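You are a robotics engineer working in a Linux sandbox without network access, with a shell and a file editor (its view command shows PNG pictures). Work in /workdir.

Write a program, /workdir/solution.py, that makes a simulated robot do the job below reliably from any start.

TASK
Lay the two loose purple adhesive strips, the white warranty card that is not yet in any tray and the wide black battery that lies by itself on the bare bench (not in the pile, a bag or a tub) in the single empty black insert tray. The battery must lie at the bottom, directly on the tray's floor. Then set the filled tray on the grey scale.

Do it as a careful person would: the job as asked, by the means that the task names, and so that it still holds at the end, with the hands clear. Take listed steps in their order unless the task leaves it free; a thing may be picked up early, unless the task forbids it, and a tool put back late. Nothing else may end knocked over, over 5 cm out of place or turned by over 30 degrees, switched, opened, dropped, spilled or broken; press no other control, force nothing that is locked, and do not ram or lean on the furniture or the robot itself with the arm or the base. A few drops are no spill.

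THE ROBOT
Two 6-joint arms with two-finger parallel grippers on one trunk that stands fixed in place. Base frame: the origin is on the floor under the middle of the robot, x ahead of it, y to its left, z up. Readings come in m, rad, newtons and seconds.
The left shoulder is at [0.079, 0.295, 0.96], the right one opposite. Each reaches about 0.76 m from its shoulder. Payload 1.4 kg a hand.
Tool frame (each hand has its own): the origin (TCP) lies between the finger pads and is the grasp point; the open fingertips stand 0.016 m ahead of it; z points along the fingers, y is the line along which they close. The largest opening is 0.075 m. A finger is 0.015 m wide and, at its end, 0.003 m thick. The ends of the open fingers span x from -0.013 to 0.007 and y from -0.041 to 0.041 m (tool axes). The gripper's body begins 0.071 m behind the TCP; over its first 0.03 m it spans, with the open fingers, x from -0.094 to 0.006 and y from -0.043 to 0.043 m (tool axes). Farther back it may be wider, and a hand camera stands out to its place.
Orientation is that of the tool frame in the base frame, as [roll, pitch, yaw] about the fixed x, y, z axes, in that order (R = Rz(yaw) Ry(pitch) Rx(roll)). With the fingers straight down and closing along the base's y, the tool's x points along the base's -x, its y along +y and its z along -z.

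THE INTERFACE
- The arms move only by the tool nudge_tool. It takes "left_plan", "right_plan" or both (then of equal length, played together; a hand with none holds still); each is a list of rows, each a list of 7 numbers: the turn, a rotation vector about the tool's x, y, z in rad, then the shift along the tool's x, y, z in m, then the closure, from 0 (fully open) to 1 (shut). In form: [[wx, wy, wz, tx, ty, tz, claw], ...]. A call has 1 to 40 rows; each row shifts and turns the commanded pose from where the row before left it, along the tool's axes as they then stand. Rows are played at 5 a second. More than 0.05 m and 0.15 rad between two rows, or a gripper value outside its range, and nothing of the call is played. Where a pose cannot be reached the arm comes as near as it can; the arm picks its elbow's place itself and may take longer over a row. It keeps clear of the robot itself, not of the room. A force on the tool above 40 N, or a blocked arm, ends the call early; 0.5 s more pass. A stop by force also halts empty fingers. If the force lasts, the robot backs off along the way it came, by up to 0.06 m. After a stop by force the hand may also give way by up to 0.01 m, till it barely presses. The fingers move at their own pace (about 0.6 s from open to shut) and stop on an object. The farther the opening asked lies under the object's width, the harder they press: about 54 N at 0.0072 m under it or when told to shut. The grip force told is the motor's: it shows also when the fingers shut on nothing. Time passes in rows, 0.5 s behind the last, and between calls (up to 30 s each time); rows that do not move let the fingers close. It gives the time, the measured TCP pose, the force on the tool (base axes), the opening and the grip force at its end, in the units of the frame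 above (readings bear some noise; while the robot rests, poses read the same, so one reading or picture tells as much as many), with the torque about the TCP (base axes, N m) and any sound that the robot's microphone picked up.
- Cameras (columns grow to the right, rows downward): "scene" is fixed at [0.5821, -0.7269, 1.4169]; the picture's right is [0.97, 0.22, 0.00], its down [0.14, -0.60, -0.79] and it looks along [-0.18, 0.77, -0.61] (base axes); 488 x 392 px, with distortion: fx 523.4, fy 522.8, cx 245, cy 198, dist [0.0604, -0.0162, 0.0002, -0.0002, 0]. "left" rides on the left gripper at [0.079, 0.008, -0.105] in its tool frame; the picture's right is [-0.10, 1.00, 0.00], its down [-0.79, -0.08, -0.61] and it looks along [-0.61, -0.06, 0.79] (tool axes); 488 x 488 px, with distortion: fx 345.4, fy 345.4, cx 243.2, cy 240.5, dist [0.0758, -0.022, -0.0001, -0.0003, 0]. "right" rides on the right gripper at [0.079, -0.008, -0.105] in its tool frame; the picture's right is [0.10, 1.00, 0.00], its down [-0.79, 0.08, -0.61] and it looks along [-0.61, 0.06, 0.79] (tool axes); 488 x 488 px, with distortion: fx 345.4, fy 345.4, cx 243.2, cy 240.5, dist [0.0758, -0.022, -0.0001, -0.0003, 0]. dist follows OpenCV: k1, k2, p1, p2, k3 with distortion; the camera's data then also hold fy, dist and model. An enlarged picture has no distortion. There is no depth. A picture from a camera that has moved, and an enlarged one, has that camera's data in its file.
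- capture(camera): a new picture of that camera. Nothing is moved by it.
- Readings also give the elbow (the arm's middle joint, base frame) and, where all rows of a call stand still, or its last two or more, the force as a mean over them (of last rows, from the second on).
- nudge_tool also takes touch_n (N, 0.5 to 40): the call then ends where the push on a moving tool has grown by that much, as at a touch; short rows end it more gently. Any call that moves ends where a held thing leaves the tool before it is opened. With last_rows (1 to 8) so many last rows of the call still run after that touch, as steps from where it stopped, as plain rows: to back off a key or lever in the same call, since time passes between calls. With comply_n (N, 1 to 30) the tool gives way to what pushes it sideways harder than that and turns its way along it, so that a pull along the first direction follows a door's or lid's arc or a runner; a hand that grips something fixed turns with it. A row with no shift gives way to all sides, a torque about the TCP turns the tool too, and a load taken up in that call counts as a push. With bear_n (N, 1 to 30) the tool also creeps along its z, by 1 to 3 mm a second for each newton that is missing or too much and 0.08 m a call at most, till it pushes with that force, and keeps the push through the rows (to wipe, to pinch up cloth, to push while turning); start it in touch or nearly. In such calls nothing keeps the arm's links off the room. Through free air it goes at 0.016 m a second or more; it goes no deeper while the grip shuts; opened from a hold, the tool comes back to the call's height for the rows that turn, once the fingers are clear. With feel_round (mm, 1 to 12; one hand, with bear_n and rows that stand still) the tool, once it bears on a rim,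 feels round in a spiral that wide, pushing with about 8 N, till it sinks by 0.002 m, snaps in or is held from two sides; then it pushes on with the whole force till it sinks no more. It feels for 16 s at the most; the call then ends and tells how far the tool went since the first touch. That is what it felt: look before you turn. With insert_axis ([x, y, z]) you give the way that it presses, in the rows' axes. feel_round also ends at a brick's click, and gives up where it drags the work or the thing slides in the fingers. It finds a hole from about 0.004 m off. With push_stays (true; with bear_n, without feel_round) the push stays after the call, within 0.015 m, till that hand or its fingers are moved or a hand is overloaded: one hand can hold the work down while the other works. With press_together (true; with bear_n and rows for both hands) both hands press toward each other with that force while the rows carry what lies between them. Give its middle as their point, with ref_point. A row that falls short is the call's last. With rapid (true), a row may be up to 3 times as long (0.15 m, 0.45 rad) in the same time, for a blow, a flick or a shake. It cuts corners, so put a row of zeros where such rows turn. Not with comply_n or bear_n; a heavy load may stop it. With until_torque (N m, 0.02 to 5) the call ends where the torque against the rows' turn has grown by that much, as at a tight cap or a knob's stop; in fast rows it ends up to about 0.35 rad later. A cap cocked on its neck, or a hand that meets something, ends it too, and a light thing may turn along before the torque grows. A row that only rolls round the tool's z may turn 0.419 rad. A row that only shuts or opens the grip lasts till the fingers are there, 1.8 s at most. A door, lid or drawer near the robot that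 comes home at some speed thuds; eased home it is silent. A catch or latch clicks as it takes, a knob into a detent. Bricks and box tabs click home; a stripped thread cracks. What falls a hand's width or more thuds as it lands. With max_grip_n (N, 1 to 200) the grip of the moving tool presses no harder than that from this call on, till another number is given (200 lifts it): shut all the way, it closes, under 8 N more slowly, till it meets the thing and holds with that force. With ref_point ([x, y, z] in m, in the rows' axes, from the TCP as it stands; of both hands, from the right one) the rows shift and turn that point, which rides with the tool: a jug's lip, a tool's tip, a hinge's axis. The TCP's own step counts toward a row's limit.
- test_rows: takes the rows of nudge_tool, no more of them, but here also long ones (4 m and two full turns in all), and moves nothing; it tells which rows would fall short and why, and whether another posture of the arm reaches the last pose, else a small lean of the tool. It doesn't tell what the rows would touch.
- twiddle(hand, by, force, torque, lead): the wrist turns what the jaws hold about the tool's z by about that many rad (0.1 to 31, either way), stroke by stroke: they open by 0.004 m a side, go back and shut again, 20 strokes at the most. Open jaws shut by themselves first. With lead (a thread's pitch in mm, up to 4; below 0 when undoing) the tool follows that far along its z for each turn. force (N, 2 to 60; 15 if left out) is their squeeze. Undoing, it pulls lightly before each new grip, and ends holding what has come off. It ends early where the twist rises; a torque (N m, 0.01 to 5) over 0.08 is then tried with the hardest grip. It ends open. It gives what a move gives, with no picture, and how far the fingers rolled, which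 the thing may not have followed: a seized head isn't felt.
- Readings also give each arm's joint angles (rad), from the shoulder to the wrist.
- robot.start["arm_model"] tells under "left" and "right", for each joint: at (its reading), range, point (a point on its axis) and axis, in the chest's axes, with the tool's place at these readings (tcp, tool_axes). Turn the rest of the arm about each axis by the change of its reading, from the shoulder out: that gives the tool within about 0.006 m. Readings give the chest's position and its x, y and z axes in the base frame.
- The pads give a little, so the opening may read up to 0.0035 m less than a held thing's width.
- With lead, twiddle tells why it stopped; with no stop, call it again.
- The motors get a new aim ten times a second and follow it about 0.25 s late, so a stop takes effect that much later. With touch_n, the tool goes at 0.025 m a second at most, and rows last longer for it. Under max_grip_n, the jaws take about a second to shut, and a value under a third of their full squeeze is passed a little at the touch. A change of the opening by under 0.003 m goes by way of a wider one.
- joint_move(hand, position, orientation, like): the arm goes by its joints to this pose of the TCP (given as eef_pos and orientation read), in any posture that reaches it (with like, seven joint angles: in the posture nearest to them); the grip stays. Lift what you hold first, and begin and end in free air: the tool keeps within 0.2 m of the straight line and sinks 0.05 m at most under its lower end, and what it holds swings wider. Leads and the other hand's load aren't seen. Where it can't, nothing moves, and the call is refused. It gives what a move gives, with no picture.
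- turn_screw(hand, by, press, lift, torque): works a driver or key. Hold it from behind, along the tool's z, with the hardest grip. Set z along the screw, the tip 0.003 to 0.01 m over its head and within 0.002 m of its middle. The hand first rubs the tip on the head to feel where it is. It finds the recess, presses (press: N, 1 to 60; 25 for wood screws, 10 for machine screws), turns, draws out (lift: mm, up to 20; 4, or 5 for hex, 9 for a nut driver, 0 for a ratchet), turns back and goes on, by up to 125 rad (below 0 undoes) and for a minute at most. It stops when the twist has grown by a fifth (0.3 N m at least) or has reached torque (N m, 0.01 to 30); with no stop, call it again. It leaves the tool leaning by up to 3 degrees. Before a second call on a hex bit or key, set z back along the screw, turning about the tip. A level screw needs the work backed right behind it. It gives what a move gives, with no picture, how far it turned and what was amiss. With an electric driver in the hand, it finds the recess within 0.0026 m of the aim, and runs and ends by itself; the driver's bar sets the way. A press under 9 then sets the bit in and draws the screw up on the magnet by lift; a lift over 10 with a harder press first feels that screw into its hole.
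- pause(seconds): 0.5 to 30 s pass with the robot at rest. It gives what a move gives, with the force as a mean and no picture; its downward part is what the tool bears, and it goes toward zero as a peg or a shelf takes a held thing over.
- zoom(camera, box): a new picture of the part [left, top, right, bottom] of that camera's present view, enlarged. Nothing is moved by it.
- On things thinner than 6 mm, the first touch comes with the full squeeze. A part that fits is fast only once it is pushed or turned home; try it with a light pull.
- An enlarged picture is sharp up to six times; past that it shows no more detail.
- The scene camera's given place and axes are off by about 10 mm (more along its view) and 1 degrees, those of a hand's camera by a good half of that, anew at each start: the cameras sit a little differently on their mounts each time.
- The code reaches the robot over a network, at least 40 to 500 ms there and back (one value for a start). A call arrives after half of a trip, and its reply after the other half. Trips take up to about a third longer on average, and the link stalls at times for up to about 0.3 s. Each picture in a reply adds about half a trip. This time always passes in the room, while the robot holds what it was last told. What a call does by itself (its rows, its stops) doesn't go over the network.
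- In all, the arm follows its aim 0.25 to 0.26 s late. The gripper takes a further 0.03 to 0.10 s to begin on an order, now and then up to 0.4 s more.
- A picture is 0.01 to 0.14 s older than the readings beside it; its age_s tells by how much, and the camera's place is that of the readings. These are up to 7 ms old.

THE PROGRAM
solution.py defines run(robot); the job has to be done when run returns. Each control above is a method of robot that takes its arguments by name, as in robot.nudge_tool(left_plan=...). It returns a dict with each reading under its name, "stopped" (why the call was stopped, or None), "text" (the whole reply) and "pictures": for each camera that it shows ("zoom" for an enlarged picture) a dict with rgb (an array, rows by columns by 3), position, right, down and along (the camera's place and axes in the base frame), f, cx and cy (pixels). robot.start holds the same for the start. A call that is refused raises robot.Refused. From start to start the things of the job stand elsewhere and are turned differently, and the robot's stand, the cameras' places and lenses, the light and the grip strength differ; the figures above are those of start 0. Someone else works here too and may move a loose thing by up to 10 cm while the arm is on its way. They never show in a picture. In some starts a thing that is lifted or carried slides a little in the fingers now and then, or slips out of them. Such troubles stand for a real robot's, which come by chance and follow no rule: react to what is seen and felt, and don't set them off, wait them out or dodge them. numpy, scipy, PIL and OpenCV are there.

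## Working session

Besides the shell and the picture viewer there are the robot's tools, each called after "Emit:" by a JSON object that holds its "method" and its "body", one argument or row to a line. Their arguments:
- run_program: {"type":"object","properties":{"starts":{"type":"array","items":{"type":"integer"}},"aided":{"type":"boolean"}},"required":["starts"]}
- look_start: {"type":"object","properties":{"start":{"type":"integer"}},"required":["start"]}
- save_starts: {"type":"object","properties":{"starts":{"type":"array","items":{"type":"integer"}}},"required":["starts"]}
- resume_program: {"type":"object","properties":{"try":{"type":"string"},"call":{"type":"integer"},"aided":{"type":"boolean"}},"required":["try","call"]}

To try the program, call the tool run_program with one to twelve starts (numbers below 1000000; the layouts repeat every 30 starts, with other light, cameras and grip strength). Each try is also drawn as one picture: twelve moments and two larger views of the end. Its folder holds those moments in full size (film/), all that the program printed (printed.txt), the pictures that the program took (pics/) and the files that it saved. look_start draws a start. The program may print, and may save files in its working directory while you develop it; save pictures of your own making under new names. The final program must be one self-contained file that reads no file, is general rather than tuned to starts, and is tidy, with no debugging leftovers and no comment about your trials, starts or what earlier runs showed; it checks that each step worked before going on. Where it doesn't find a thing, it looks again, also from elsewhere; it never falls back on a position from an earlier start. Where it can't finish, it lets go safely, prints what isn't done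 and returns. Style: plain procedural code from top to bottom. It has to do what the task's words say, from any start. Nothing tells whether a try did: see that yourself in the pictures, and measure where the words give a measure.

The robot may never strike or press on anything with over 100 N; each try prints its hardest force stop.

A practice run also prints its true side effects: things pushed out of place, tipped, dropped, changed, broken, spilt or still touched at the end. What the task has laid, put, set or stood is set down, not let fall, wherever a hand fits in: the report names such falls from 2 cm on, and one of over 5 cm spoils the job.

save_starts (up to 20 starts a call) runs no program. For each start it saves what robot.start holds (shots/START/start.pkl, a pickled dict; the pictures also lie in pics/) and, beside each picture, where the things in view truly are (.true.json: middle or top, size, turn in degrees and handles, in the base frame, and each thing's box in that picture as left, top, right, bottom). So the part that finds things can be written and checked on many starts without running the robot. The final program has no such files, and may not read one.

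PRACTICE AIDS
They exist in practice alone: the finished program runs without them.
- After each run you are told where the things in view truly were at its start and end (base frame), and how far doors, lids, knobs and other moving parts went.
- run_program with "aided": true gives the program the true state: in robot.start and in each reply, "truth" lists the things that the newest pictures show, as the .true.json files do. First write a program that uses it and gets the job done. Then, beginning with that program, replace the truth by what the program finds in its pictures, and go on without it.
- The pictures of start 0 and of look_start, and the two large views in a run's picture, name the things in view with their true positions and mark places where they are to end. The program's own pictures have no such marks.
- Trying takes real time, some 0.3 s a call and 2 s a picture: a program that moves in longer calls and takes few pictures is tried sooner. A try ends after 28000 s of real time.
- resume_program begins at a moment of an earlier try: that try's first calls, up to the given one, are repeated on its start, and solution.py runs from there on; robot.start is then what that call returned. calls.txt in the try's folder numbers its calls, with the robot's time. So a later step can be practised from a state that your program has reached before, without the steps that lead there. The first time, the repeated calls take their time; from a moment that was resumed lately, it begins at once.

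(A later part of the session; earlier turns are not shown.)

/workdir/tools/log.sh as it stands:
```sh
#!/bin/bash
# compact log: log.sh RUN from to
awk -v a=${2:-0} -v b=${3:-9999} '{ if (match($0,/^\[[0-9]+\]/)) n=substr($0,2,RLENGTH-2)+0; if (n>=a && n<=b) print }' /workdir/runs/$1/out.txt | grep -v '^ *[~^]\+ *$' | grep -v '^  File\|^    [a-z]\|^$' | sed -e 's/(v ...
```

```bash
cd /workdir && wc -l src/*.py && tools/log.sh 047_start56 215 255
```

```text
  113 src/a_head.py
  308 src/b_vision.py
  198 src/c_arm.py
  208 src/d_look.py
  292 src/e_fill.py
  198 src/f_weigh.py
   34 src/g_run.py
   68 src/z_dev.py
 1419 total
[215] < look (<scale .654,-.305 y224 s0.73 m1.00 v0.4>)) lean=[1.6 1.2] sag=-2.1 h=96
[217] < look (<scale .654,-.305 y224 s0.73 m1.00 v0.3>)) lean=[1.8 1.3] sag=-2.2 h=60
[217] < try_berth [.654,-.305,.760] 
[217] > find (right scale)
[219] < look (<scale .650,-.311 y223 s0.92 m1.00 v0.9>)) lean=[1.7 0.4] sag=1.0 h=142
[219] < find = <scale .650,-.311 y223 s0.92 m1.00 v0.9>) 
[219] > find (right tray)
[221] < look (<tray .363,.089 y140 s1.06 m0.91 v1.0>)) lean=[1.8 0.7] sag=-1.5 h=156
[221] < find = <tray .363,.089 y140 s1.06 m0.91 v1.0>) 
[221] > take_tray (right 1 .869 .349)
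[224] < look (<tray .369,.095 y139 s1.06 m1.00 v0.5>)) lean=[2. 0.6] sag=-1.8 h=51
[227] < look (<tray .371,.092 y139 s1.06 m0.98 v0.4>)) lean=[2.5 0.2] sag=-2.5 h=25
[233] < touch_down None tip=[.306,.151,.006] Fz=3.7 w=.0284 g=0
[239] < go False MISS tip=[.301,.141,.011] Fz=-2.8 w=.0038 g=50
[239] < grips True tip=[.301,.141,.011] Fz=-2.8 w=.0038 g=50
[240] < grips True tip=[.304,.149,.042] Fz=-2.8 w=.0038 g=50
[240] < take_tray = .850 
 TRUTH batt[.354,.077,0.8] y-45 t1 stri[.374,.073,.807] stri[.355,.091,.815] card[.359,.085,.806] tray[0.36,.074,.802] y-46 t1
[240] < turning_place [.513,-.106,.760] 
[240] > move_tray (right 1 .349 [.513,-.106,.760] .850)
[242] < grips True tip=[.333,.111,.047] Fz=-1.4 w=.0038 g=50
[244] < grips True tip=[.362,.069,.044] Fz=-1.8 w=.0038 g=50
[245] < grips True tip=[.390,.030,.044] Fz=-1.7 w=.0038 g=50
[246] < grips True tip=[.416,-.009,.042] Fz=-1.7 w=.0038 g=50
[247] < grips True tip=[.446,-.051,.044] Fz=-2.4 w=.0038 g=50
[247] < move_tray = True 
 TRUTH batt[.493,-0.12,.804] y-45 t1 stri[.512,-.124,0.81] stri[.493,-.105,.818] card[.498,-.112,0.81] tray[.499,-.123,.806] y-46 t1
[248] > move_tray (right 1 .349 [.513,-.106,.760] 1.169)
[250] < grips True tip=[.431,-.072,.043] Fz=-2.6 w=.0038 g=50
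[250] < move_tray = True 
 TRUTH batt[.496,-.123,.803] y-27 t2 stri[.515,-0.12,.809] stri[.491,-.107,.818] card[.497,-.113,.809] tray[.502,-.124,.806] y-28 t2
[251] > move_tray (right 1 .349 [.513,-.106,.760] 1.169)
[252] < grips True tip=[.432,-.074,.043] Fz=-2.2 w=.0038 g=50
[252] < move_tray = True 
 TRUTH batt[.497,-.124,.803] y-27 t1 stri[.516,-.122,.809] stri[.492,-.109,.817] card[.498,-.115,.809] tray[.503,-.125,.805] y-28 t1
[253] > move_tray (right 1 .349 [.654,-.305,.760] 1.169)
[255] < grips True tip=[.460,-.113,.044] Fz=-0.6 w=.0038 g=50
```

```bash
cd /workdir && cat src/a_head.py src/c_arm.py src/f_weigh.py
```

```text
"""Fill the empty insert tray (battery, warranty card, two strips) and set it on the scale."""
import cv2
import numpy as np
from scipy.optimize import least_squares
from scipy.spatial.transform import Rotation

BENCH = 0.76
UP = np.array([0.0, 0.0, 1.0])
OTHER = {"left": "right", "right": "left"}

# Of each thing: length, width, height of its top, height of its lower edge, corner radius.
SHAPE = {
    "tray": (0.187, 0.100, 0.013, 0.0, 0.012),
    "scale": (0.170, 0.160, 0.018, 0.013, 0.024),
    "battery": (0.098, 0.056, 0.004, 0.0, 0.005),
    "card": (0.072, 0.064, 0.0, 0.0, 0.004),
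    "strip": (0.056, 0.030, 0.0, 0.0, 0.004),
}
FLOOR = (0.166, 0.083)  # the inside of the tray
RIM = 0.004  # how far inside the tray's outline the top of its rim lies
FLANGE = 0.002  # by which the tray's foot stands out beyond its walls
BUTTON = np.array([0.063, 0.0514, 0.018])  # the scale's tare button, in the scale's frame

# How well a patch of a picture must match a thing to count as one.
LEAST = {"tray": 0.55, "scale": 0.45, "battery": 0.7, "card": 0.6, "strip": 0.55}

# The point between the fingertips, in the tool frame. All poses below are of this point.
TIP = np.array([0.003, 0.0, 0.016])
WIDE = 0.075
TILTS = np.radians(np.arange(4, 45, 2))  # the fingers may lean this far, to reach farther
BITE = 0.002  # how far ahead of that point the fingertips meet a thing's edge

# The openings at which the fingers hold and free each thing, and how far it then stands out
# ahead of the fingertips and above them.
PINCH = {"battery": 0.045, "card": 0.046, "strip": 0.045}
RELEASE = {"battery": 0.064, "card": 0.069, "strip": 0.063}
HELD = {"battery": (0.053, 0.003), "card": (0.044, 0.02), "strip": (0.023, 0.02)}
CARRY = 0.035

# The openings between which the fingers read when they hold a stiff thing.
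GRIPPED = {"battery": (0.051, 0.059), "tray": (0.002, 0.014)}

# The tray is carried by an end wall: how far that is from its middle, the opening with which
# the fingers straddle it, and how high it is lifted.
WALL = 0.087
STRADDLE = 0.028
LIFT = 0.044

state = {}


class Unfinished(Exception):
    """The job cannot be taken further."""


# ---------------------------------------------------------------- geometry

def turn(vector):
    return cv2.Rodrigues(np.asarray(vector, float))[0]


def turn_between(a, b):
    """The rotation vector, in the axes of a, that takes a to b."""
    return Rotation.from_matrix(a.T @ b).as_rotvec()


def along(angle):
    return np.array([np.cos(angle), np.sin(angle), 0.0])


def wrapped(angle, period=2 * np.pi):
    return (angle + period / 2) % period - period / 2


def at_height(point, height):
    return np.array([point[0], point[1], BENCH + height])


def attitude(heading, tilt):
    """Fingers down and closing level, leaning by tilt toward heading."""
    return turn(heading * UP) @ turn([0, -tilt, 0]) @ np.diag([-1.0, 1.0, -1.0])


def local(thing, points):
    """Points in the frame of a thing, whose x runs along its length."""
    return (points - thing["at"]) @ turn(thing["yaw"] * UP)


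def placed(thing, points):
    """Points of a thing's own frame in the base frame."""
    return thing["at"] + np.asarray(points) @ turn(thing["yaw"] * UP).T


def box(thing, half_length, half_width, low, high):
    """The corners of a box round the middle of a thing."""
    return placed(thing, [[x, y, z] for x in (-half_length, half_length) for y in (-half_width, half_width)
                          for z in (low, high)])


def grid(centre, yaw, half_length, half_width, step):
    x, y = np.meshgrid(np.arange(-half_length, half_length + step / 2, step),
                       np.arange(-half_width, half_width + step / 2, step), indexing="ij")
    return centre + x[..., None] * along(yaw) + y[..., None] * along(yaw + np.pi / 2)


def top_of(thing):
    """Points all over a thing, one to a square millimetre."""
    return grid(thing["at"], thing["yaw"], *np.divide(SHAPE[thing["kind"]][:2], 2), 0.001).reshape(-1, 3)


def outside(thing, points):
    """How far points lie outside the outline of a thing, seen from above."""
    return (np.abs(local(thing, points)[..., :2]) - np.array(SHAPE[thing["kind"]][:2]) / 2).max(-1)


# ---------------------------------------------------------------- arms

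def foot(hand):
    return np.array([0.06, 0.3 if hand == "left" else -0.3, 0.96])


def bearing(hand, point):
    offset = point - foot(hand)
    return np.arctan2(offset[1], offset[0])


def joints_for(hand, tip, axes):
    """The six joint angles for a pose, and how far they stay from their limits."""
    upper, fore, wrist = 0.264, 0.2522, 0.074
    reach = tip - axes @ (TIP + [0.0438, 0, 0.1664]) - foot(hand)
    yaw = np.arctan2(reach[1], reach[0])
    rest = turn(-yaw * UP) @ axes @ turn([0, -np.pi / 2, 0])
    pitch = np.arctan2(-rest[2, 0], rest[0, 0])
    side = np.arcsin(np.clip(rest[1, 0], -1, 1))
    roll = np.arctan2(-rest[1, 2], rest[1, 1])
    out = np.hypot(reach[0], reach[1]) - 0.02 - wrist * np.cos(pitch)
    down = -reach[2] - wrist * np.sin(pitch)
    elbow = np.arccos(np.clip((out ** 2 + down ** 2 - upper ** 2 - fore ** 2) / (2 * upper * fore), -1, 1))
    shoulder = np.arctan2(down, out) - np.arctan2(fore * np.sin(elbow), upper + fore * np.cos(elbow))
    bend = pitch - shoulder - elbow
    margin = min(elbow - 0.3, 2.7 - elbow, 1.536 - abs(bend - 0.24), 1.4 - abs(side), 2.05 - abs(roll))
    return np.array([yaw, shoulder, elbow, bend, side, roll]), margin


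def reachable(hand, spot, heading, tilt, top=0.04):
    """Whether the hand can work at spot and above it, with some room for corrections."""
    axes = attitude(heading, tilt)
    ahead = 0.008 * along(bearing(hand, spot))
    return all(joints_for(hand, *as_read(hand, spot + ahead + rise * UP, axes))[1] > 0.08 for rise in (-0.02, top))


def reading(hand, name):
    return np.array(state["reply"][f"{hand}_{name}"])


def read_pose(hand):
    axes = Rotation.from_euler("xyz", reading(hand, "orientation")).as_matrix()
    return reading(hand, "eef_pos") + axes @ TIP, axes


def error(hand, tip):
    """How much higher the hand truly is than it reads, and how it leans, as its camera has
    last measured. The lean is kept in axes that turn with the arm."""
    *lean, height = turn(bearing(hand, tip) * UP) @ state[hand]["error"]
    return height * UP, turn([*lean, 0])


def pose(hand):
    tip, axes = read_pose(hand)
    shift, lean = error(hand, tip)
    return tip + shift, lean @ axes


def as_read(hand, tip, axes):
    shift, lean = error(hand, tip)
    return tip - shift, lean.T @ axes


def send(hand, rows):
    state["reply"] = state["robot"].nudge_tool(**{hand + "_plan": rows})
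    return state["reply"]["stopped"]


def claw(opening):
    return float(np.clip(1 - opening / WIDE, 0, 1))


def rows_along(hand, path):
    frames = [(tip - axes @ TIP, axes) for tip, axes in (as_read(hand, *step) for step in path)]
    return [np.r_[turn_between(a, b), a.T @ (q - p), claw(state[hand]["opening"])].tolist()
            for (p, a), (q, b) in zip(frames, frames[1:])]


def spares_trunk(hand, tip, axes):
    """Whether the arm gets to a pose, and a little nearer, without meeting the robot's own body."""
    rows = rows_along(hand, [pose(hand), (tip - [0.015, 0, 0], axes)])
    return "robot's body" not in state["robot"].test_rows(**{hand + "_plan": rows})["text"]


def follow(hand, path):
    """Moves by the steps of a path of poses, and rests. The steps add to the last command, so
    that a path from the measured pose also makes up for what the soft joints trail behind."""
    rows = rows_along(hand, path + 2 * path[-1:])
    for first in range(0, len(rows), 40):
        stopped = send(hand, rows[first:first + 40])
        if stopped:
            return stopped
    return None


def heading_of(hand, tip, axes):
    """The heading of a pose, counted from the arm's direction as the wrist turns."""
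    ahead = bearing(hand, tip)
    return ahead + wrapped(np.arctan2(-axes[0, 1], axes[1, 1]) - ahead)


def straight(hand, start, end, step):
    """Poses along a straight way, closer together where the joints have to turn fast."""
    (p, a), (q, b) = start, end
    swing = heading_of(hand, q, b) - heading_of(hand, p, a)
    rest = turn_between(turn(swing * UP) @ a, b)

    def between(s):
        return p + s * (q - p), turn(s * swing * UP) @ a @ turn(s * rest)

    fine = np.linspace(0, 1, 31)
    joints = [joints_for(hand, *as_read(hand, *between(s)))[0][:4] for s in fine]
    even = max(np.linalg.norm(q - p) / step, (abs(swing) + np.linalg.norm(rest)) / min(0.12, 5 * step), 0.1)
    rows = np.r_[0, np.cumsum(np.maximum(np.abs(np.diff(joints, axis=0)).max(1) / (4.5 * step), even / 30))]
    return [between(s) for s in np.interp(np.linspace(0, rows[-1], int(rows[-1]) + 2), rows, fine)]


def go(hand, tip, axes, within=0.003, step=0.02):
    """Goes straight to a pose and corrects what is left. It stops short of pressing hard, and of
    a straight elbow, which does not fold again. Tells whether it got there."""
    aim = tip
    while joints_for(hand, *as_read(hand, aim, axes))[0][2] < 0.3:
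        aim = aim - 0.002 * along(bearing(hand, aim))
    for _ in range(5):
        stopped = follow(hand, straight(hand, pose(hand), (aim, axes), step))
        now, held = pose(hand)
        twist = 0.05 * np.linalg.norm(turn_between(held, axes))
        blocked = stopped and "held thing" not in stopped or pressure(hand) > 12
        if np.linalg.norm(now - aim) + twist < within or blocked or reading(hand, "joint angles")[3] < 0.25:
            break
    return np.linalg.norm(now - tip) + twist < within + 0.004


def rise(hand, height, step=0.01):
    """Goes straight up to a height over the bench, if the fingertips are under it."""
    tip, axes = pose(hand)
    if tip[2] < BENCH + height - 0.004:
        go(hand, at_height(tip, height), axes, 0.008, step)


def grip(hand, opening, step=WIDE):
    """Brings the fingers to an opening, by steps of the given size."""
    state[hand]["opening"] = opening
    for _ in range(3):
        now = float(reading(hand, "opening"))
        widths = np.linspace(now, opening, int(abs(opening - now) / step) + 2)[1:]
        if not send(hand, [[0] * 6 + [claw(width)] for width in (*widths, opening)]):
            break


def yielding(hand, force):
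    """The shift and turn that the command needs for the soft joints to press down with force."""
    tip, axes = read_pose(hand)
    angles = joints_for(hand, tip, axes)[0]
    steps = [(tip + 1e-5 * d[:3], turn(1e-5 * d[3:]) @ axes) for d in np.eye(6)]
    jacobian = np.linalg.pinv(np.array([joints_for(hand, *p)[0] - angles for p in steps]).T / 1e-5, 1e-3)
    change = jacobian @ (-force * jacobian[2] / [130, 130, 130, 60, 20, 20])
    return change[:3], change[3:]


def bear(hand, force, roll=np.zeros(3)):
    """Adds to the force with which the fingertips press down, and may roll them as well."""
    shift, twist = yielding(hand, force)
    tip, axes = pose(hand)
    follow(hand, [(tip + s * shift, turn(s * (twist + roll)) @ axes) for s in np.linspace(0, 1, 4)])


def pressure(hand):
    return float(reading(hand, "contact_force")[2])


def press_evenly(hand, force, heading):
    """Presses the open fingertips on the bench and rolls till both bear alike."""
    step, last = np.radians(1.0), 0
    for _ in range(12):
        now = pressure(hand)
        uneven = along(heading) @ reading(hand, "moment") / now / 0.039 if now > 0.6 * force else 0
        if now > force - 1.5 and abs(uneven) < 0.4:
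            break
        if uneven * last < 0:
            step *= 0.6
        last = uneven or last
        bear(hand, np.clip(force - now, -3, 6), along(heading) * step * np.clip(uneven, -1, 1))


def touch_down(hand, force):
    """Lowers what the hand holds till it rests."""
    for _ in range(12):
        if pressure(hand) > force:
            return
        bear(hand, 3)


def ease_off(hand):
    if pressure(hand) > 2:
        bear(hand, -pressure(hand))


# ---------------------------------------------------------------- carrying the tray

def tub_points(view, centre):
    """Points at the carried tray's height that the coloured tubs may take up."""
    points = grid(at_height(centre, 0.045), 0, 0.24, 0.24, 0.004)
    vivid = sample(view["vivid"] * view["free"], project(view, points)) > 0.5
    solid = cv2.morphologyEx(vivid.astype(np.uint8), cv2.MORPH_OPEN, np.ones((2, 2))) > 0
    return points[solid & (outside(state["tray"], points) > 0)]


def wall(centre, heading, side):
    """The middle of an end wall of the tray, which then lies across the heading."""
    return centre + side * WALL * along(heading + np.pi / 2)


def headings_round(hand, place):
    return bearing(hand, place) + np.radians(np.arange(-100, 101, 8))


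def berths(scale, tubs, headings):
    """Places and headings for the tray on the scale, each with its cost: near the middle,
    and clear of the tare button and the tubs."""
    shifts = [np.zeros(3)] + [size * along(k * np.pi / 6) for size in (0.01, 0.02, 0.03) for k in range(12)]
    for heading in headings:
        for shift in shifts:
            tray = {"kind": "tray", "at": scale["at"] + shift, "yaw": heading + np.pi / 2}
            room = min(outside(tray, placed(scale, BUTTON)), outside(tray, tubs).min(initial=1)) - 0.01
            if room > 0.004:
                yield (np.linalg.norm(shift) + 2.5 * max(0.018 - room, 0)) * 100, tray["at"], heading


def turning_place(hand, start, goal, tubs):
    """A place on the way where the tray can turn without touching a tub."""
    place = (start + goal) / 2
    for _ in range(12):
        if np.linalg.norm((tubs - place)[:, :2], axis=1).min(initial=1) > 0.125:
            break
        place = place - 0.01 * along(bearing(hand, place))
    return place


def plan_carry(hand, ends, tubs, shunned=()):
    """Chooses the wall to hold, the fingers' heading and lean there, and one of the ends.
    A grasp that has failed comes last."""
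    tray = state["tray"]
    first = toward(bearing(hand, tray["at"]), tray["yaw"] + np.pi / 2)
    for spare in (0.08, 0):
        grasps = [(side, heading, tilt) for side in (1, -1) for heading in (first, first + np.pi)
                  for tilt in np.radians(np.arange(10, 41, 5))
                  if reachable(hand, wall(tray["at"], heading, side), heading, tilt - spare)
                  and spares_trunk(hand, wall(tray["at"], heading, side), attitude(heading, tilt))]
        options = [(cost + 2 * tilt + 0.4 * abs(wrapped(last - heading)) + 3 * shunned.count(side),
                    side, heading, tilt, goal, last) for cost, goal, last in ends for side, heading, tilt in grasps]
        for _, side, heading, tilt, goal, last in sorted(options, key=lambda option: option[0]):
            if reachable(hand, wall(goal, last, side) + 0.018 * UP, last, tilt - spare):
                via = turning_place(hand, tray["at"], goal, tubs)
                if all(reachable(hand, wall(via, way, side) + 0.018 * UP, way, tilt) for way in (heading, last)):
                    return side, heading, tilt, goal, last
    raise Unfinished("the hand cannot reach both the tray and the scale")


def take_tray(hand, side, heading, tilt):
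    """Straddles an end wall of the tray, pinches it and lifts. Gives the heading there, or
    None if the hand does not hold the tray."""
    grip(hand, STRADDLE)
    tray, height = state["tray"], 0.05
    raised = SHAPE["scale"][2] if tray.get("askew") else 0
    for _ in range(5):
        go(hand, at_height(wall(tray["at"], heading, side), height + 2 * raised), attitude(heading, tilt), height / 8)
        seen = sight_again(hand, tray)
        if seen is None:
            return None
        shift = np.linalg.norm(seen["at"] - tray["at"])
        tray, heading = seen, toward(heading, seen["yaw"] + np.pi / 2)
        if height < 0.03 and shift < 0.006:
            break
        if shift < 0.015:
            height = 0.026
    else:
        return None
    spot = wall(tray["at"], heading, side)
    go(hand, at_height(spot, 0.005 + raised), attitude(heading, tilt), 0.002, 0.006)
    touch_down(hand, 3)
    grip(hand, 0, 0.006)
    take_hold(hand, "tray", box(tray, 0.097, 0.053, 0, 0.014))
    forget(tray)
    state["tray"] = tray
    for height in (0.014 + raised, LIFT):
        go(hand, at_height(spot, height), attitude(heading, tilt), 0.005, 0.006)
        if not grips(hand):
            return None
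    return heading


def move_tray(hand, side, tilt, centre, heading):
    """Carries the tray level to a place and heading, in short stages. Tells whether it got there."""
    tip, axes = pose(hand)
    first = heading_of(hand, tip, axes)
    start = wall(tip, first, -side)
    swing = heading_of(hand, centre, attitude(heading, tilt)) - first
    count = int(max(np.linalg.norm((centre - start)[:2]) / 0.06, abs(swing) / 0.4)) + 1
    for s in np.linspace(0, 1, count + 1)[1:]:
        state["tray"] = {"kind": "tray", "at": at_height(start + s * (centre - start), 0),
                         "yaw": first + s * swing + np.pi / 2}
        arrived = go(hand, at_height(wall(state["tray"]["at"], first + s * swing, side), LIFT),
                     attitude(first + s * swing, tilt), 0.004, 0.012)
        if not (grips(hand) and arrived):
            return False
    return True


def set_down(hand, height):
    """Lowers the tray, if the hand still has it, till it rests at a height or under it, and opens the fingers."""
    if state[hand]["holding"] and grips(hand):
        tip, axes = pose(hand)
        go(hand, at_height(tip, height + 0.006), axes, 0.002, 0.005)
        touch_down(hand, 3)
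    let_go(hand, STRADDLE, height + 0.05)
    grip(hand, WIDE)


def try_berth(hand, scale, side, tilt, goal, heading):
    """Looks at the scale from where the hand will set the tray down, as the tray will hide it
    then. Gives the berth as it shows from there."""
    for height in (0.1, 0.06):
        go(hand, at_height(wall(goal, heading, side), height), attitude(heading, tilt), 0.01, 0.03)
        seen = sight_again(hand, scale)
        if seen is None:
            break
        goal, scale = goal + seen["at"] - scale["at"], seen
    return goal


def carry(hand, plan, tubs, error_at_goal):
    """Takes the tray, turns it on the way and brings it over its goal. Tells whether it got there."""
    side, heading, tilt, goal, last = plan
    heading = take_tray(hand, side, heading, tilt)
    if heading is None:
        return False
    via = turning_place(hand, state["tray"]["at"], goal, tubs)
    if not (move_tray(hand, side, tilt, via, heading) and move_tray(hand, side, tilt, via, last)):
        return False
    state[hand]["error"] = error_at_goal
    return move_tray(hand, side, tilt, via, last) and move_tray(hand, side, tilt, goal, last)


def survey(hand, scale):
    """Looks at the tray where the hand has left it. Gives the tray, and whether it stands well on the scale."""
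    overlook(hand, state["tray"]["at"])
    view, things = look(hand, [scale], box(state["tray"], 0.1, 0.057, 0.018, 0.031))
    scale = next((thing for thing in things if same(thing, scale)), None)
    tray = by_walls(view, state["tray"]["at"], 0.08)
    return tray, bool(tray and scale and outside(scale, tray["at"]) < -0.025)


def fetch_back(hand, home, tubs):
    """Takes a tray that leans on the scale's edge back to a place on the open bench."""
    plan = plan_carry(hand, [(0, home, heading) for heading in headings_round(hand, home)], tubs)
    arrived = carry(hand, plan, tubs, np.median(state[hand]["errors"], axis=0))
    set_down(hand, 0 if arrived else SHAPE["scale"][2])


def find_scale(hand):
    view, scale = find(hand, "scale")
    if scale is None:
        raise Unfinished("the scale is not to be seen")
    return view, scale


def weigh():
    """Carries the tray to the scale, till it is seen to stand there."""
    hand = work_with("right")
    home, shunned = state["tray"]["at"], []
    for _ in range(6):
        tubs = tub_points(find_tray(hand), state["tray"]["at"])
        view, scale = find_scale(hand)
        tubs = np.vstack([tubs, tub_points(view, scale["at"])])
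        ends = list(berths(scale, tubs, headings_round(hand, scale["at"])))
        side, heading, tilt, goal, last = plan_carry(hand, ends, tubs, shunned)
        goal = try_berth(hand, scale, side, tilt, goal, last)
        error_at_berth = state[hand]["error"]
        if np.linalg.norm(find_scale(hand)[1]["at"] - scale["at"]) > 0.015:
            continue
        find_tray(hand)
        if not carry(hand, (side, heading, tilt, goal, last), tubs, error_at_berth):
            shunned.append(side)
        set_down(hand, SHAPE["scale"][2])
        for _ in range(3):
            tray, done = survey(hand, scale)
            if done:
                return
            if tray is None or outside(scale, top_of(tray)).min() > 0.01:
                break
            state["tray"] = tray
            fetch_back(hand, home, tubs)
    raise Unfinished("the tray does not get to the scale")
```

```bash
cd /workdir && cat src/d_look.py src/e_fill.py src/g_run.py src/z_dev.py
```

```text
# ---------------------------------------------------------------- looking

def hand_view(hand, with_load=True):
    """A new picture from the hand's camera, with the gripper's own outline marked."""
    view = view_of(state["robot"].capture(camera=hand)["pictures"][hand])
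    if state[hand]["mount"] is None:
        return view
    tip, axes = pose(hand)
    view["eye"], view["axes"] = tip + axes @ state[hand]["mount"][0], axes @ state[hand]["mount"][1]
    half = float(reading(hand, "opening")) / 2
    finger = np.array([[0.001, 0, 0], [0.001, 0.003, 0], [-0.008, 0, 0], [-0.008, 0.003, 0],
                       [-0.045, -0.004, -0.075], [0.003, 0, -0.07], [0.003, 0.026, -0.06], [-0.04, 0.03, -0.075]])
    for side in (-1, 1):
        hide(view, tip + (finger + [0, half, 0]) * [1, side, 1] @ axes.T)
    body = [[x, y, z] for x in (-0.1, 0.003) for y in (-0.07, 0.07) for z in (-0.077, -0.11)]
    hide(view, tip + np.array(body) @ axes.T)
    if with_load and state[hand]["holding"]:
        hide(view, tip + state[hand]["bulk"] @ axes.T)
    return view


def fingertip(excess, pixel):
    """The point of the dark wedge near pixel, in an image of how green each pixel has been."""
    left, top = int(pixel[0]) - 50, int(pixel[1]) - 45
    patch = cv2.resize(excess[top:top + 110, left:left + 100], None, fx=4, fy=4)
    finger, bench = np.percentile(patch[-40:], 15), np.median(patch[:80])
    dark = cv2.morphologyEx((patch < finger + 0.42 * (bench - finger)).astype(np.uint8),
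                            cv2.MORPH_OPEN, np.ones((5, 5)))
    count, labels = cv2.connectedComponents(dark)
    if bench - finger < 14 or count < 2:
        return None
    rows, columns = np.nonzero(labels == np.bincount(labels[-1], minlength=count)[1:].argmax() + 1)
    point = rows.min()
    if not 20 < point < 380 or np.ptp(columns[rows < point + 16]) > 60 or np.ptp(columns[rows < point + 60]) > 120:
        return None
    return np.array([left + columns[rows < point + 12].mean() / 4 - 0.4, top + point / 4 - 0.5])


def learn_mount(hand, views):
    """Works out where the camera sits on the hand from where it sees the open fingertips."""
    tip, axes = read_pose(hand)
    view = views[-1]
    excess = np.max([cv2.GaussianBlur(v["rgb"][..., 1] - v["rgb"][..., ::2].max(-1), (0, 0), 0.9) for v in views], 0)
    nominal = np.array([[0, -0.039, 0], [0, 0.039, 0]])
    pixels = [fingertip(excess, pixel) for pixel in project(view, tip + nominal @ axes.T)]
    if pixels[0] is None or pixels[1] is None:
        return
    rays = np.array([ray(view, pixel) for pixel in pixels]) @ axes
    eye = axes.T @ (view["eye"] - tip)
    middle = rays.mean(0)
    x = least_squares(lambda x: (eye + rays * x[4:, None] - x[:3] - nominal @ turn(x[3] * middle).T).ravel(),
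                      [0, 0, 0, 0, 0.14, 0.14]).x
    if np.linalg.norm(x[:3]) < 0.025 and abs(x[3]) < 0.06:
        back = turn(-x[3] * middle)
        state[hand]["mount"] = back @ (eye - x[:3]), back @ axes.T @ view["axes"]


def same(a, b):
    return a["kind"] == b["kind"] and np.linalg.norm(a["at"] - b["at"]) < 0.025


def forget(thing):
    state["seen"] = [other for other in state["seen"] if not same(thing, other)]


def remember(thing):
    forget(thing)
    state["seen"].insert(0, thing)


def credible(thing, change):
    """An outline must match the better, the more the hand has to lean for it. A thing that is
    only partly in view counts only where it has been seen before."""
    if thing["match"] < np.clip(0.45 + 3 * np.linalg.norm(change[:2]), 0.55, 0.88):
        return False
    known = any(same(thing, other) for other in state["seen"])
    return known or thing["match"] > 0.7 and thing["match"] * thing["shown"] > 0.55


def look(hand, expected=(), hidden=None):
    """Finds the things that lie on the bench in the hand camera's view, and measures the
    hand's error by them. Returns the corrected view and the things."""
    whole = hand_view(hand)
    view = dict(whole, free=whole["free"].copy())
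    if hidden is not None:
        hide(view, hidden)
    tip = pose(hand)[0]
    radius = 0.08 + tip[2] - BENCH
    found = [face_front(view, tip, thing) if kind == "scale" else thing for kind in SHAPE
             for thing in candidates(view, kind, tip, radius + SHAPE[kind][0] / 2, LEAST[kind])]
    pool = [*expected, *sorted(found, key=lambda thing: -thing["score"])]
    while pool:
        things = []
        for thing in pool:
            if all(outside(other, thing["at"]) > 0 and outside(thing, other["at"]) > 0 for other in things):
                things.append(thing)
        change, fitted = fit(view, tip, things)
        doubtful = [thing for thing, own in zip(things, fitted) if not credible(own, change)]
        if not doubtful:
            state[hand]["error"] = state[hand]["error"] + turn(-bearing(hand, tip) * UP) @ change
            state[hand]["errors"].append(state[hand]["error"])
            for thing in fitted:
                remember(thing)
            return leaned(whole, tip, change), fitted
        if len(doubtful) > 1:
            doubtful.sort(key=lambda thing: merit(*fit(view, tip, [thing])))
        pool = [thing for thing in pool if thing is not doubtful[0]]
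    return whole, []


def overlook(hand, place, swivel=0.0):
    """Holds the hand's camera high over a place on the bench."""
    rise(hand, 0.05, 0.02)
    state[hand]["error"] = np.median(state[hand]["errors"], axis=0)
    ahead = bearing(hand, place)
    distance = np.linalg.norm((place - foot(hand))[:2])
    radius = np.clip(distance - 0.04, 0.27, 0.46)
    tip = at_height(foot(hand) + radius * along(ahead), 0.15)
    wanted = np.clip(np.arctan2(distance - radius + 0.076, 0.27) - 0.42, 0, 0.5)
    for tilt in np.arange(wanted, 0.7, 0.05):
        if joints_for(hand, *as_read(hand, tip, attitude(ahead + swivel, tilt)))[1] > 0.2:
            break
    go(hand, tip, attitude(ahead + swivel, tilt), 0.025, 0.035)


def scene_sightings(picture, kind):
    return candidates(view_of(picture), kind, np.array([0.45, 0, 0]), 0.45, LEAST[kind])


def places_to_look(hand, kind):
    """Where a thing has been seen, then where the scene camera shows one, then all round."""
    yield from [thing["at"] for thing in state["seen"] if thing["kind"] == kind][:3]
    for picture in (state["robot"].start["pictures"]["scene"], None):
        picture = picture or state["robot"].capture(camera="scene")["pictures"]["scene"]
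        yield from [thing["at"] for thing in scene_sightings(picture, kind)]
    inward = -1 if hand == "left" else 1
    for radius, degrees in ((0.35, 35), (0.48, 25), (0.48, 45), (0.6, 30), (0.6, 5), (0.45, 5), (0.35, 60)):
        yield foot(hand) + radius * along(inward * np.radians(degrees))


def park(hand):
    rise(hand, 0.1, 0.03)
    go(hand, at_height([0.28, 0.4 if hand == "left" else -0.4], 0.2), attitude(0, 0.1), 0.03, 0.04)


def get_ready(hand):
    """Opens a hand and turns it over the bench till its camera has seen both fingertips."""
    grip(hand, WIDE)
    views = []
    for place in places_to_look(hand, "tray"):
        for swivel in (0.4, 0.0):
            overlook(hand, place, swivel)
            views.append(hand_view(hand))
        learn_mount(hand, views)
        if state[hand]["mount"] is not None:
            return
    raise Unfinished(f"the {hand} camera does not show the fingertips")


def work_with(hand):
    """Gets one hand ready for work, with the other out of its way."""
    if state["working"] != hand:
        state["working"] = hand
        park(OTHER[hand])
        if state[hand]["mount"] is None:
            get_ready(hand)
        find_tray(hand)
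    return hand


def find(hand, kind):
    """Looks from one place after another till a thing of this kind is seen well. A full hand
    looks from either side, past what it holds."""
    for place in places_to_look(hand, kind):
        for side in (0.11, -0.11) if state[hand]["holding"] else (0, 0):
            overlook(hand, place + side * along(bearing(hand, place) + np.pi / 2))
            view, things = look(hand)
            thing = max((thing for thing in things if thing["kind"] == kind),
                        key=lambda thing: thing["shown"] * thing["score"], default=None)
            if thing and thing["shown"] > 0.5 and thing.get("faced", True):
                return view, thing
            if thing:
                place = thing["at"]
            elif not side:
                break
    return None, None


def find_tray(hand):
    view, tray = find(hand, "tray")
    if tray is None:
        raise Unfinished("the tray is not to be seen")
    state["tray"] = tray
    return view


def sight_again(hand, thing):
    """The same thing as the hand's camera sees it now, or None if it is no longer there."""
    if thing.get("askew"):
        view = look(hand)[0]
        if thing["kind"] == "tray":
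            return by_walls(view, thing["at"], 0.024)
        return by_print(view, thing, thing["at"], 0.02)
    remember(thing)
    near = [other for other in look(hand, [thing])[1] if same(thing, other)]
    return min(near, key=lambda other: np.linalg.norm(other["at"] - thing["at"]), default=None)


# ---------------------------------------------------------------- filling the tray

def grasp_line(thing):
    """The heading, up to a half turn, at which the fingers close across a thing."""
    return thing["yaw"] + (np.pi / 2 if thing["kind"] == "strip" else 0)


def toward(heading, line):
    """The direction of a line that is nearer to heading."""
    return heading + wrapped(line - heading, np.pi)


def headings_at(hand, thing, tilt):
    first = toward(bearing(hand, thing["at"]), grasp_line(thing))
    return [heading for heading in (first, first + np.pi) if reachable(hand, thing["at"], heading, tilt)]


def slight(tilts):
    """Of the leans that would do, a slight one, though not the one that stretches the arm straight."""
    return tilts[:3][-1] if tilts else None


def tilt_for(hand, thing, tray):
    """A lean of the fingers with which the hand reaches both a thing and the tray."""
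    return slight([tilt for tilt in TILTS if headings_at(hand, thing, tilt) and headings_at(hand, tray, tilt)])


def take_hold(hand, kind, corners):
    """Notes what the hand holds, and the room that this takes up in front of its camera."""
    tip, axes = pose(hand)
    state[hand].update(holding=kind, bulk=(corners - tip) @ axes)


def grips(hand):
    """Whether the fingers hold the battery or the tray's wall. A grip that has gone slack is renewed."""
    narrowest, widest = GRIPPED[state[hand]["holding"]]
    asked = state[hand]["opening"]
    if narrowest < reading(hand, "opening") < widest and reading(hand, "grasp_force") < 25:
        grip(hand, asked + 0.004)
        grip(hand, asked)
    return narrowest < reading(hand, "opening") < widest and reading(hand, "grasp_force") > 8


def let_go(hand, opening, height=0.045):
    grip(hand, opening, 0.003)
    state[hand]["holding"] = None
    rise(hand, height)


def stand_by(hand, thing, heading, axes, force):
    """Stands the open fingertips on the bench at the middle of a thing's edges. As they shift
    under the load, and a sheet held off its middle springs out, that is checked by eye."""
    for _ in range(3):
        if not go(hand, at_height(thing["at"] - BITE * along(heading), 0.003), axes, 0.003, 0.008):
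            return False
        press_evenly(hand, force, heading)
        if thing["kind"] == "battery":
            break
        unloaded = state[hand]["error"]
        seen = sight_again(hand, thing) or thing
        off = (seen["at"] - pose(hand)[0]) @ along(heading) - BITE
        state[hand]["error"] = unloaded
        if abs(off) < (0.0022 if thing["kind"] == "strip" else 0.005):
            break
        ease_off(hand)
        rise(hand, 0.009)
        thing = dict(thing, at=thing["at"] + off * along(heading))
    return True


def pick(hand, thing, tilt, force):
    """Stands the fingertips on the bench either side of a thing, closes them on its edges
    and lifts it. A sheet bows up between them. Tells whether it has left the bench."""
    kind = thing["kind"]
    heading = headings_at(hand, thing, tilt)[0]
    grip(hand, WIDE)
    height = 0.036
    for _ in range(5):
        go(hand, at_height(thing["at"], height), attitude(heading, tilt), height / 6)
        seen = sight_again(hand, thing)
        if seen is None:
            return False
        shift = np.linalg.norm(seen["at"] - thing["at"]) + 0.05 * abs(wrapped(grasp_line(seen) - heading, np.pi))
        thing, heading = seen, toward(heading, grasp_line(seen))
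        if height < 0.02 and shift < 0.006:
            break
        if shift < 0.015:
            height = 0.014
    else:
        return False
    axes = attitude(heading, tilt)
    if not stand_by(hand, thing, heading, axes, force):
        return False
    grip(hand, PINCH[kind] - (0.006 if thing.get("askew") else 0), 0.006 if kind == "battery" else 0.003)
    ease_off(hand)
    half_width = float(reading(hand, "opening")) / 2
    take_hold(hand, kind, box({"at": pose(hand)[0], "yaw": heading}, HELD[kind][0], half_width, 0, HELD[kind][1]))
    go(hand, at_height(thing["at"], CARRY), axes, 0.008, 0.01)
    if grips(hand) if kind == "battery" else not left_behind(hand, thing):
        forget(thing)
        return True
    go(hand, at_height(thing["at"], 0.008), axes, 0.004, 0.01)
    let_go(hand, WIDE)
    return False


def left_behind(hand, thing):
    """Whether a sheet still lies flat under the lifted fingers."""
    view = hand_view(hand, False)
    fitted = fit(view, pose(hand)[0], [thing])[1][0]
    return fitted["match"] * fitted["shown"] > 0.6 and np.linalg.norm(fitted["at"] - thing["at"]) < 0.015


def line_up(hand, tilt, ahead):
    """Brings a full hand low over the tray, by way of a place from which its near end shows.
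    Gives the spot under it and the heading there."""
    for _ in range(5):
        headings = headings_at(hand, state["tray"], tilt)
        if not headings:
            raise Unfinished("the tray is out of reach")
        last, heading = state["tray"], headings[0]
        go(hand, at_height(last["at"] - 0.04 * along(heading), CARRY), attitude(heading, tilt), 0.005)
        state["tray"] = sight_again(hand, last) or last
        if state["tray"] is last:
            find_tray(hand)
        elif np.linalg.norm(state["tray"]["at"] - last["at"]) < 0.015:
            break
    else:
        raise Unfinished("the hand cannot be lined up with the tray")
    heading = toward(heading, state["tray"]["yaw"])
    spot = state["tray"]["at"] + ahead * along(heading)
    go(hand, at_height(spot, CARRY), attitude(heading, tilt), 0.005)
    seen = sight_again(hand, state["tray"]) or state["tray"]
    across = along(heading + np.pi / 2)
    return spot + across * np.clip((seen["at"] - spot) @ across, -0.008, 0.008), heading


def lay(hand, tilt, ahead):
    """Sets the battery on the tray's floor, or lets a sheet go just over what lies there,
    so that the fingertips drag nothing."""
    kind = state[hand]["holding"]
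    spot, heading = line_up(hand, tilt, ahead)
    if kind != "battery" or grips(hand):
        go(hand, at_height(spot, 0.02), attitude(heading, tilt), 0.002, 0.008)
        go(hand, at_height(spot, 0.005 if kind == "battery" else 0.0115), attitude(heading, tilt), 0.0025, 0.005)
        if kind == "battery":
            touch_down(hand, 4)
    let_go(hand, RELEASE[kind])


def stroke(hand, guide, spot, shift, height, pressed):
    """Draws the shut fingertips along from a spot on or by a thing that serves as their
    guide: at a height, or pressed on what lies there."""
    heading = bearing(hand, spot)
    tilt = slight([tilt for tilt in TILTS if all(reachable(hand, at, heading, tilt) for at in (spot, spot + shift))])
    if tilt is None:
        raise Unfinished(f"the {guide['kind']} is out of reach")
    axes = attitude(heading, tilt)
    grip(hand, 0)
    go(hand, at_height(spot, CARRY), axes, 0.005)
    spot = spot + (sight_again(hand, guide) or guide)["at"] - guide["at"]
    go(hand, at_height(spot, height), axes, 0.002, 0.006)
    if pressed:
        touch_down(hand, 3)
    go(hand, pose(hand)[0] + shift, axes, 0.003, 0.005)
    ease_off(hand)
    rise(hand, 0.05)
    grip(hand, WIDE)


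def front(points, way, depth):
    """The middle of those points that lie foremost along a way."""
    ahead = points @ way / np.linalg.norm(way)
    return points[ahead > ahead.max() - depth].mean(0)


def clear_rim(hand, kind, points):
    """Goes by the points of a thing that lie beyond the tray's rim. If they are most of it,
    drags it out on the open bench; if not, sweeps it in by its raised edge."""
    tray = state["tray"]
    length, width = SHAPE[kind][:2]
    middle = local(tray, points.mean(0))[:2]
    side = np.argmax(np.abs(middle) - np.divide(FLOOR, 2))
    out = along(tray["yaw"] + side * np.pi / 2) * np.sign(middle[side])
    distance = outside(tray, points)
    within = 1 - len(points) * 1e-6 / (length * width)
    if within < 0.5:
        shift = out * (0.02 + max(within, 0) * length - distance.min())
        stroke(hand, tray, front(points, out, 0.02), shift, 0.01, True)
    else:
        stroke(hand, tray, front(points, out, 0.01) + 0.018 * out, -out * (distance.max() + 0.032), 0.0155, False)


def tuck_in(hand, view):
    """Draws in a strip that lies in the tray with its end up on the rim. Tells whether there was one."""
    tray = state["tray"]
    points = top_of(tray) + 0.01 * UP
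    points = points[sample(view["purple"] * view["free"], project(view, points[None]))[0] > 0.5]
    caught = points[outside(tray, points) > -RIM]
    if len(caught) < 30:
        return False
    inner = points[(outside(tray, points) < -0.02) & (np.linalg.norm(points - caught.mean(0), axis=1) < 0.035)]
    if len(inner) < 60:
        return False
    way = inner.mean(0) - caught.mean(0)
    stroke(hand, tray, inner.mean(0), 0.02 * way / np.linalg.norm(way), 0.012, True)
    return True


def strips_shown(view, tray):
    purple = share(view, "purplish", grid(tray["at"] + 0.006 * UP, tray["yaw"], *np.divide(FLOOR, 2), 0.001))
    return int(purple > 0.05) + int(purple > 0.135)


def count_inside(hand, thing):
    """Puts right what lies on the tray's rim or far off its middle. Gives how many things like this
    one then show on its floor, and the battery if it leans on the tray from outside."""
    kind = thing["kind"]
    for attempt in range(6):
        view = find_tray(hand)
        tray = state["tray"]
        seen = None if kind == "strip" else by_print(view, thing, tray["at"], 0.15)
        points = top_of(seen) if seen else overhang(view, tray)
        if points is None or outside(tray, points).min() > 0.015:
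            if kind == "strip" and attempt < 3 and tuck_in(hand, view):
                continue
            return strips_shown(view, tray) if kind == "strip" else 0, None
        if seen:
            home = tray["at"] - seen["at"]
            on_floor = (np.abs(local(tray, points)[:, :2]) < (0.072, 0.0425)).all()
            if on_floor or kind == "card" and np.linalg.norm(home) < 0.008:
                return 1, None
            if outside(tray, seen["at"]) < (0.018 if kind == "battery" else -RIM):
                stroke(hand, tray, front(points, home, 0.025), home, 0.012, True)
                continue
            if kind == "battery":
                return 0, seen
        clear_rim(hand, kind, points[outside(tray, points) > -RIM])
    raise Unfinished(f"the {kind} stays on the tray's rim")


def find_curled(hand, sheet):
    """Looks for a sheet that has lost its flat shape, on the way from its last place to the tray."""
    for part in (0, 0.4, -0.4):
        place = sheet["at"] + part * (state["tray"]["at"] - sheet["at"])
        overlook(hand, place)
        view = look(hand)[0]
        hide(view, box(state["tray"], 0.095, 0.052, 0, 0.013))
        seen = by_print(view, sheet, place, 0.1)
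        if seen:
            return seen
    return None


def draw_nearer(kind):
    """Lets the right hand slide a thing toward the left one, which does not reach it."""
    hand = work_with("right")
    thing = find(hand, kind)[1]
    if thing:
        way = -along(bearing("left", thing["at"]))
        stroke(hand, thing, thing["at"] + 0.01 * way, 0.06 * way, 0.01, True)
        remember(dict(thing, at=thing["at"] + 0.06 * way))
    work_with("left")


def load(kind, places):
    """Lays things of a kind at places along the tray, till it shows them all, or none of those
    laid is left outside: a sheet with its white side up does not show on the card."""
    hand = work_with("left")
    inside = laid = 0
    last = leaning = None
    for attempt in range(4 + 3 * len(places)):
        view, thing = (None, None) if leaning else find(hand, kind)
        last = with_print(view, thing) if thing else last
        thing = thing or leaning or last and find_curled(hand, last)
        if thing is None and laid >= len(places):
            return
        if thing is None:
            raise Unfinished(f"no loose {kind} is to be seen")
        tilt = tilt_for(hand, thing, state["tray"])
        if tilt is None:
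            draw_nearer(kind)
            continue
        if pick(hand, thing, tilt, 6 if attempt - laid < 2 else 9):
            lay(hand, tilt, places[inside])
            laid += 1
        inside, leaning = count_inside(hand, last)
        if inside >= len(places):
            return
    raise Unfinished(f"the hand does not get the {kind} into the tray")


# ---------------------------------------------------------------- the job

def begin(robot):
    state.clear()
    state.update(robot=robot, reply=robot.start, seen=[], working=None)
    for hand in OTHER:
        state[hand] = {"mount": None, "error": np.zeros(3), "errors": [np.zeros(3)], "opening": WIDE, "holding": None}


def withdraw(hand):
    """Sets down what a hand still holds and takes it out of the way."""
    kind = state[hand]["holding"]
    if kind:
        tip, axes = pose(hand)
        go(hand, at_height(tip, min(tip[2] - BENCH, 0.055)), axes, 0.01, 0.01)
        touch_down(hand, 3)
        let_go(hand, RELEASE.get(kind, STRADDLE), 0.07)
    park(hand)


def run(robot):
    begin(robot)
    to_do = ["battery in the tray", "card in the tray", "strips in the tray", "tray on the scale"]
    try:
        for kind, places in (("battery", [0]), ("card", [0]), ("strip", [-0.017, 0.017])):
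            load(kind, places)
            to_do.pop(0)
        weigh()
        print("The filled tray stands on the scale.")
    except (Unfinished, robot.Refused) as trouble:
        print(f"Stopped: {trouble}. Not done: {', '.join(to_do)}.")
    withdraw(state["working"])
# ================= development wrapper
import builtins, pickle, time, traceback
np.set_printoptions(precision=1, suppress=True, linewidth=200)
LOG=[]; DEV={'n':0,'truth':{}, 'depth':0}
NAME={'insert tray':'tray','check scale':'scale','wide battery':'battery','warranty card':'card','adhesive strip':'strip'}
def log(*a):
    with open('out.txt','a') as f: builtins.print(f"[{DEV['n']}]"+' '*DEV['depth'],*a,file=f)
def fmt(x):
    if isinstance(x,dict) and 'kind' in x: return f"<{x['kind']} {x['at'][0]:.3f},{x['at'][1]:.3f} y{np.degrees(x['yaw']):.0f} s{x.get('score',0):.2f} m{x.get('match',0):.2f} v{x.get('shown',0):.1f}>"
    if isinstance(x,dict): return 'view' if 'rgb' in x else '{'+' '.join(f'{k}={fmt(v)}' for k,v in x.items())+'}'
    if isinstance(x,(list,tuple)): return '('+' '.join(fmt(y) for y in x)+')'
    if isinstance(x,np.ndarray): return 'R' if x.ndim>1 else '['+','.join(f'{v:.3f}' for v in x)+']'
    if isinstance(x,float): return f'{x:.3f}'
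    return str(x)
def truth_now():
    out=[]
    for t in DEV.get('last',[]):
        k=NAME.get(t['name'])
        if k and k!='scale': out.append(f"{k[:4]}{t['centre']}"+(f" y{t['yaw']:.0f} t{t['tilt']}" if 'tilt' in t else f" top{t['top_z']}"))
    return ' '.join(out)
class Spy:
    def __init__(s,r):
        s.r=r; s.Refused=r.Refused; s.start=dict(r.start)
        if 'scene' not in s.start.get('pictures',{}): s.start['pictures']=r.capture(camera='scene')['pictures']
    def __getattr__(s,name):
        def call(**kw):
            out=getattr(s.r,name)(**kw); DEV['n']+=1
            if out.get('truth'): DEV['last']=out['truth']
            if out.get('stopped'): log('STOPPED',out['stopped'][:110])
            if name=='capture':
                h=kw['camera']; p=dict(out['pictures'][h]); p['rgb']=cv2.imencode('.png',p['rgb'])[1]
                LOG.append(dict(n=DEV['n'],cam=h,pic=p,state={k:v for k,v in state['reply'].items() if k not in('pictures','text','truth','arm_model')},truth=out.get('truth'),hand={k:(list(v) if k=='errors' else v) for k,v in state.get(h,{}).items()},seen=list(state['seen']),tray=state.get('tray')))
            return out
        return call
def hs(h):
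    tip,ax=pose(h); return f"tip={fmt(tip-BENCH*UP)} Fz={pressure(h):.1f} w={float(reading(h,'opening')):.4f} g={float(reading(h,'grasp_force')):.0f}"
def trace(name,before=False,after=None):
    if name not in globals(): return
    f=globals()[name]
    def g(*a,**k):
        if before: log('>',name,fmt(a)); DEV['depth']+=1
        try: r=f(*a,**k)
        finally:
            if before: DEV['depth']-=1
        extra=after(a,r) if after else ''
        if extra is not None: log('<',name,'' if before else fmt([x for x in a if not isinstance(x,(dict,list))]),'=',fmt(r),extra)
        return r
    globals()[name]=g
for n in('find',): trace(n,True)
for n in('pick','lay','load','take_tray','move_tray','set_down','weigh','stroke','fetch_back'): trace(n,True,lambda a,r:'\n        TRUTH '+truth_now())
trace('look',after=lambda a,r:f"lean={np.degrees(state[a[0]]['error'][:2])} sag={state[a[0]]['error'][2]*1000:.1f} h={(pose(a[0])[0][2]-BENCH)*1000:.0f}")
trace('go',after=lambda a,r:None if r else 'MISS '+hs(a[0]))
for n in('press_evenly','touch_down','grips','left_behind'): trace(n,after=lambda a,r:hs(a[0]))
trace('learn_mount',after=lambda a,r:fmt(state[a[0]]['mount']))
for n in('plan_carry','tilt_for','turning_place','count_inside','try_berth','survey','by_walls','find_curled','stand_by'): trace(n)
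trace('by_print',after=lambda a,r:fmt(local(state['tray'],r['at'])) if r else '')
trace('overhang',after=lambda a,r:None if r is None else f"{len(r)} {fmt(local(a[1],r.mean(0)))}")
_move_tray=move_tray
def move_tray(hand,*a):
    r=_move_tray(hand,*a); hand_view(hand); return r
_print=builtins.print
def print(*a): log('PRINT',*a); _print(*a)
_run=run
def run(robot):
    t0=time.process_time()
    try: _run(Spy(robot))
    except Exception: log(traceback.format_exc()[-900:]); builtins.print('EXC')
    finally: log('END cpu',round(time.process_time()-t0),truth_now()); pickle.dump(LOG,open('log.pkl','wb'))
```

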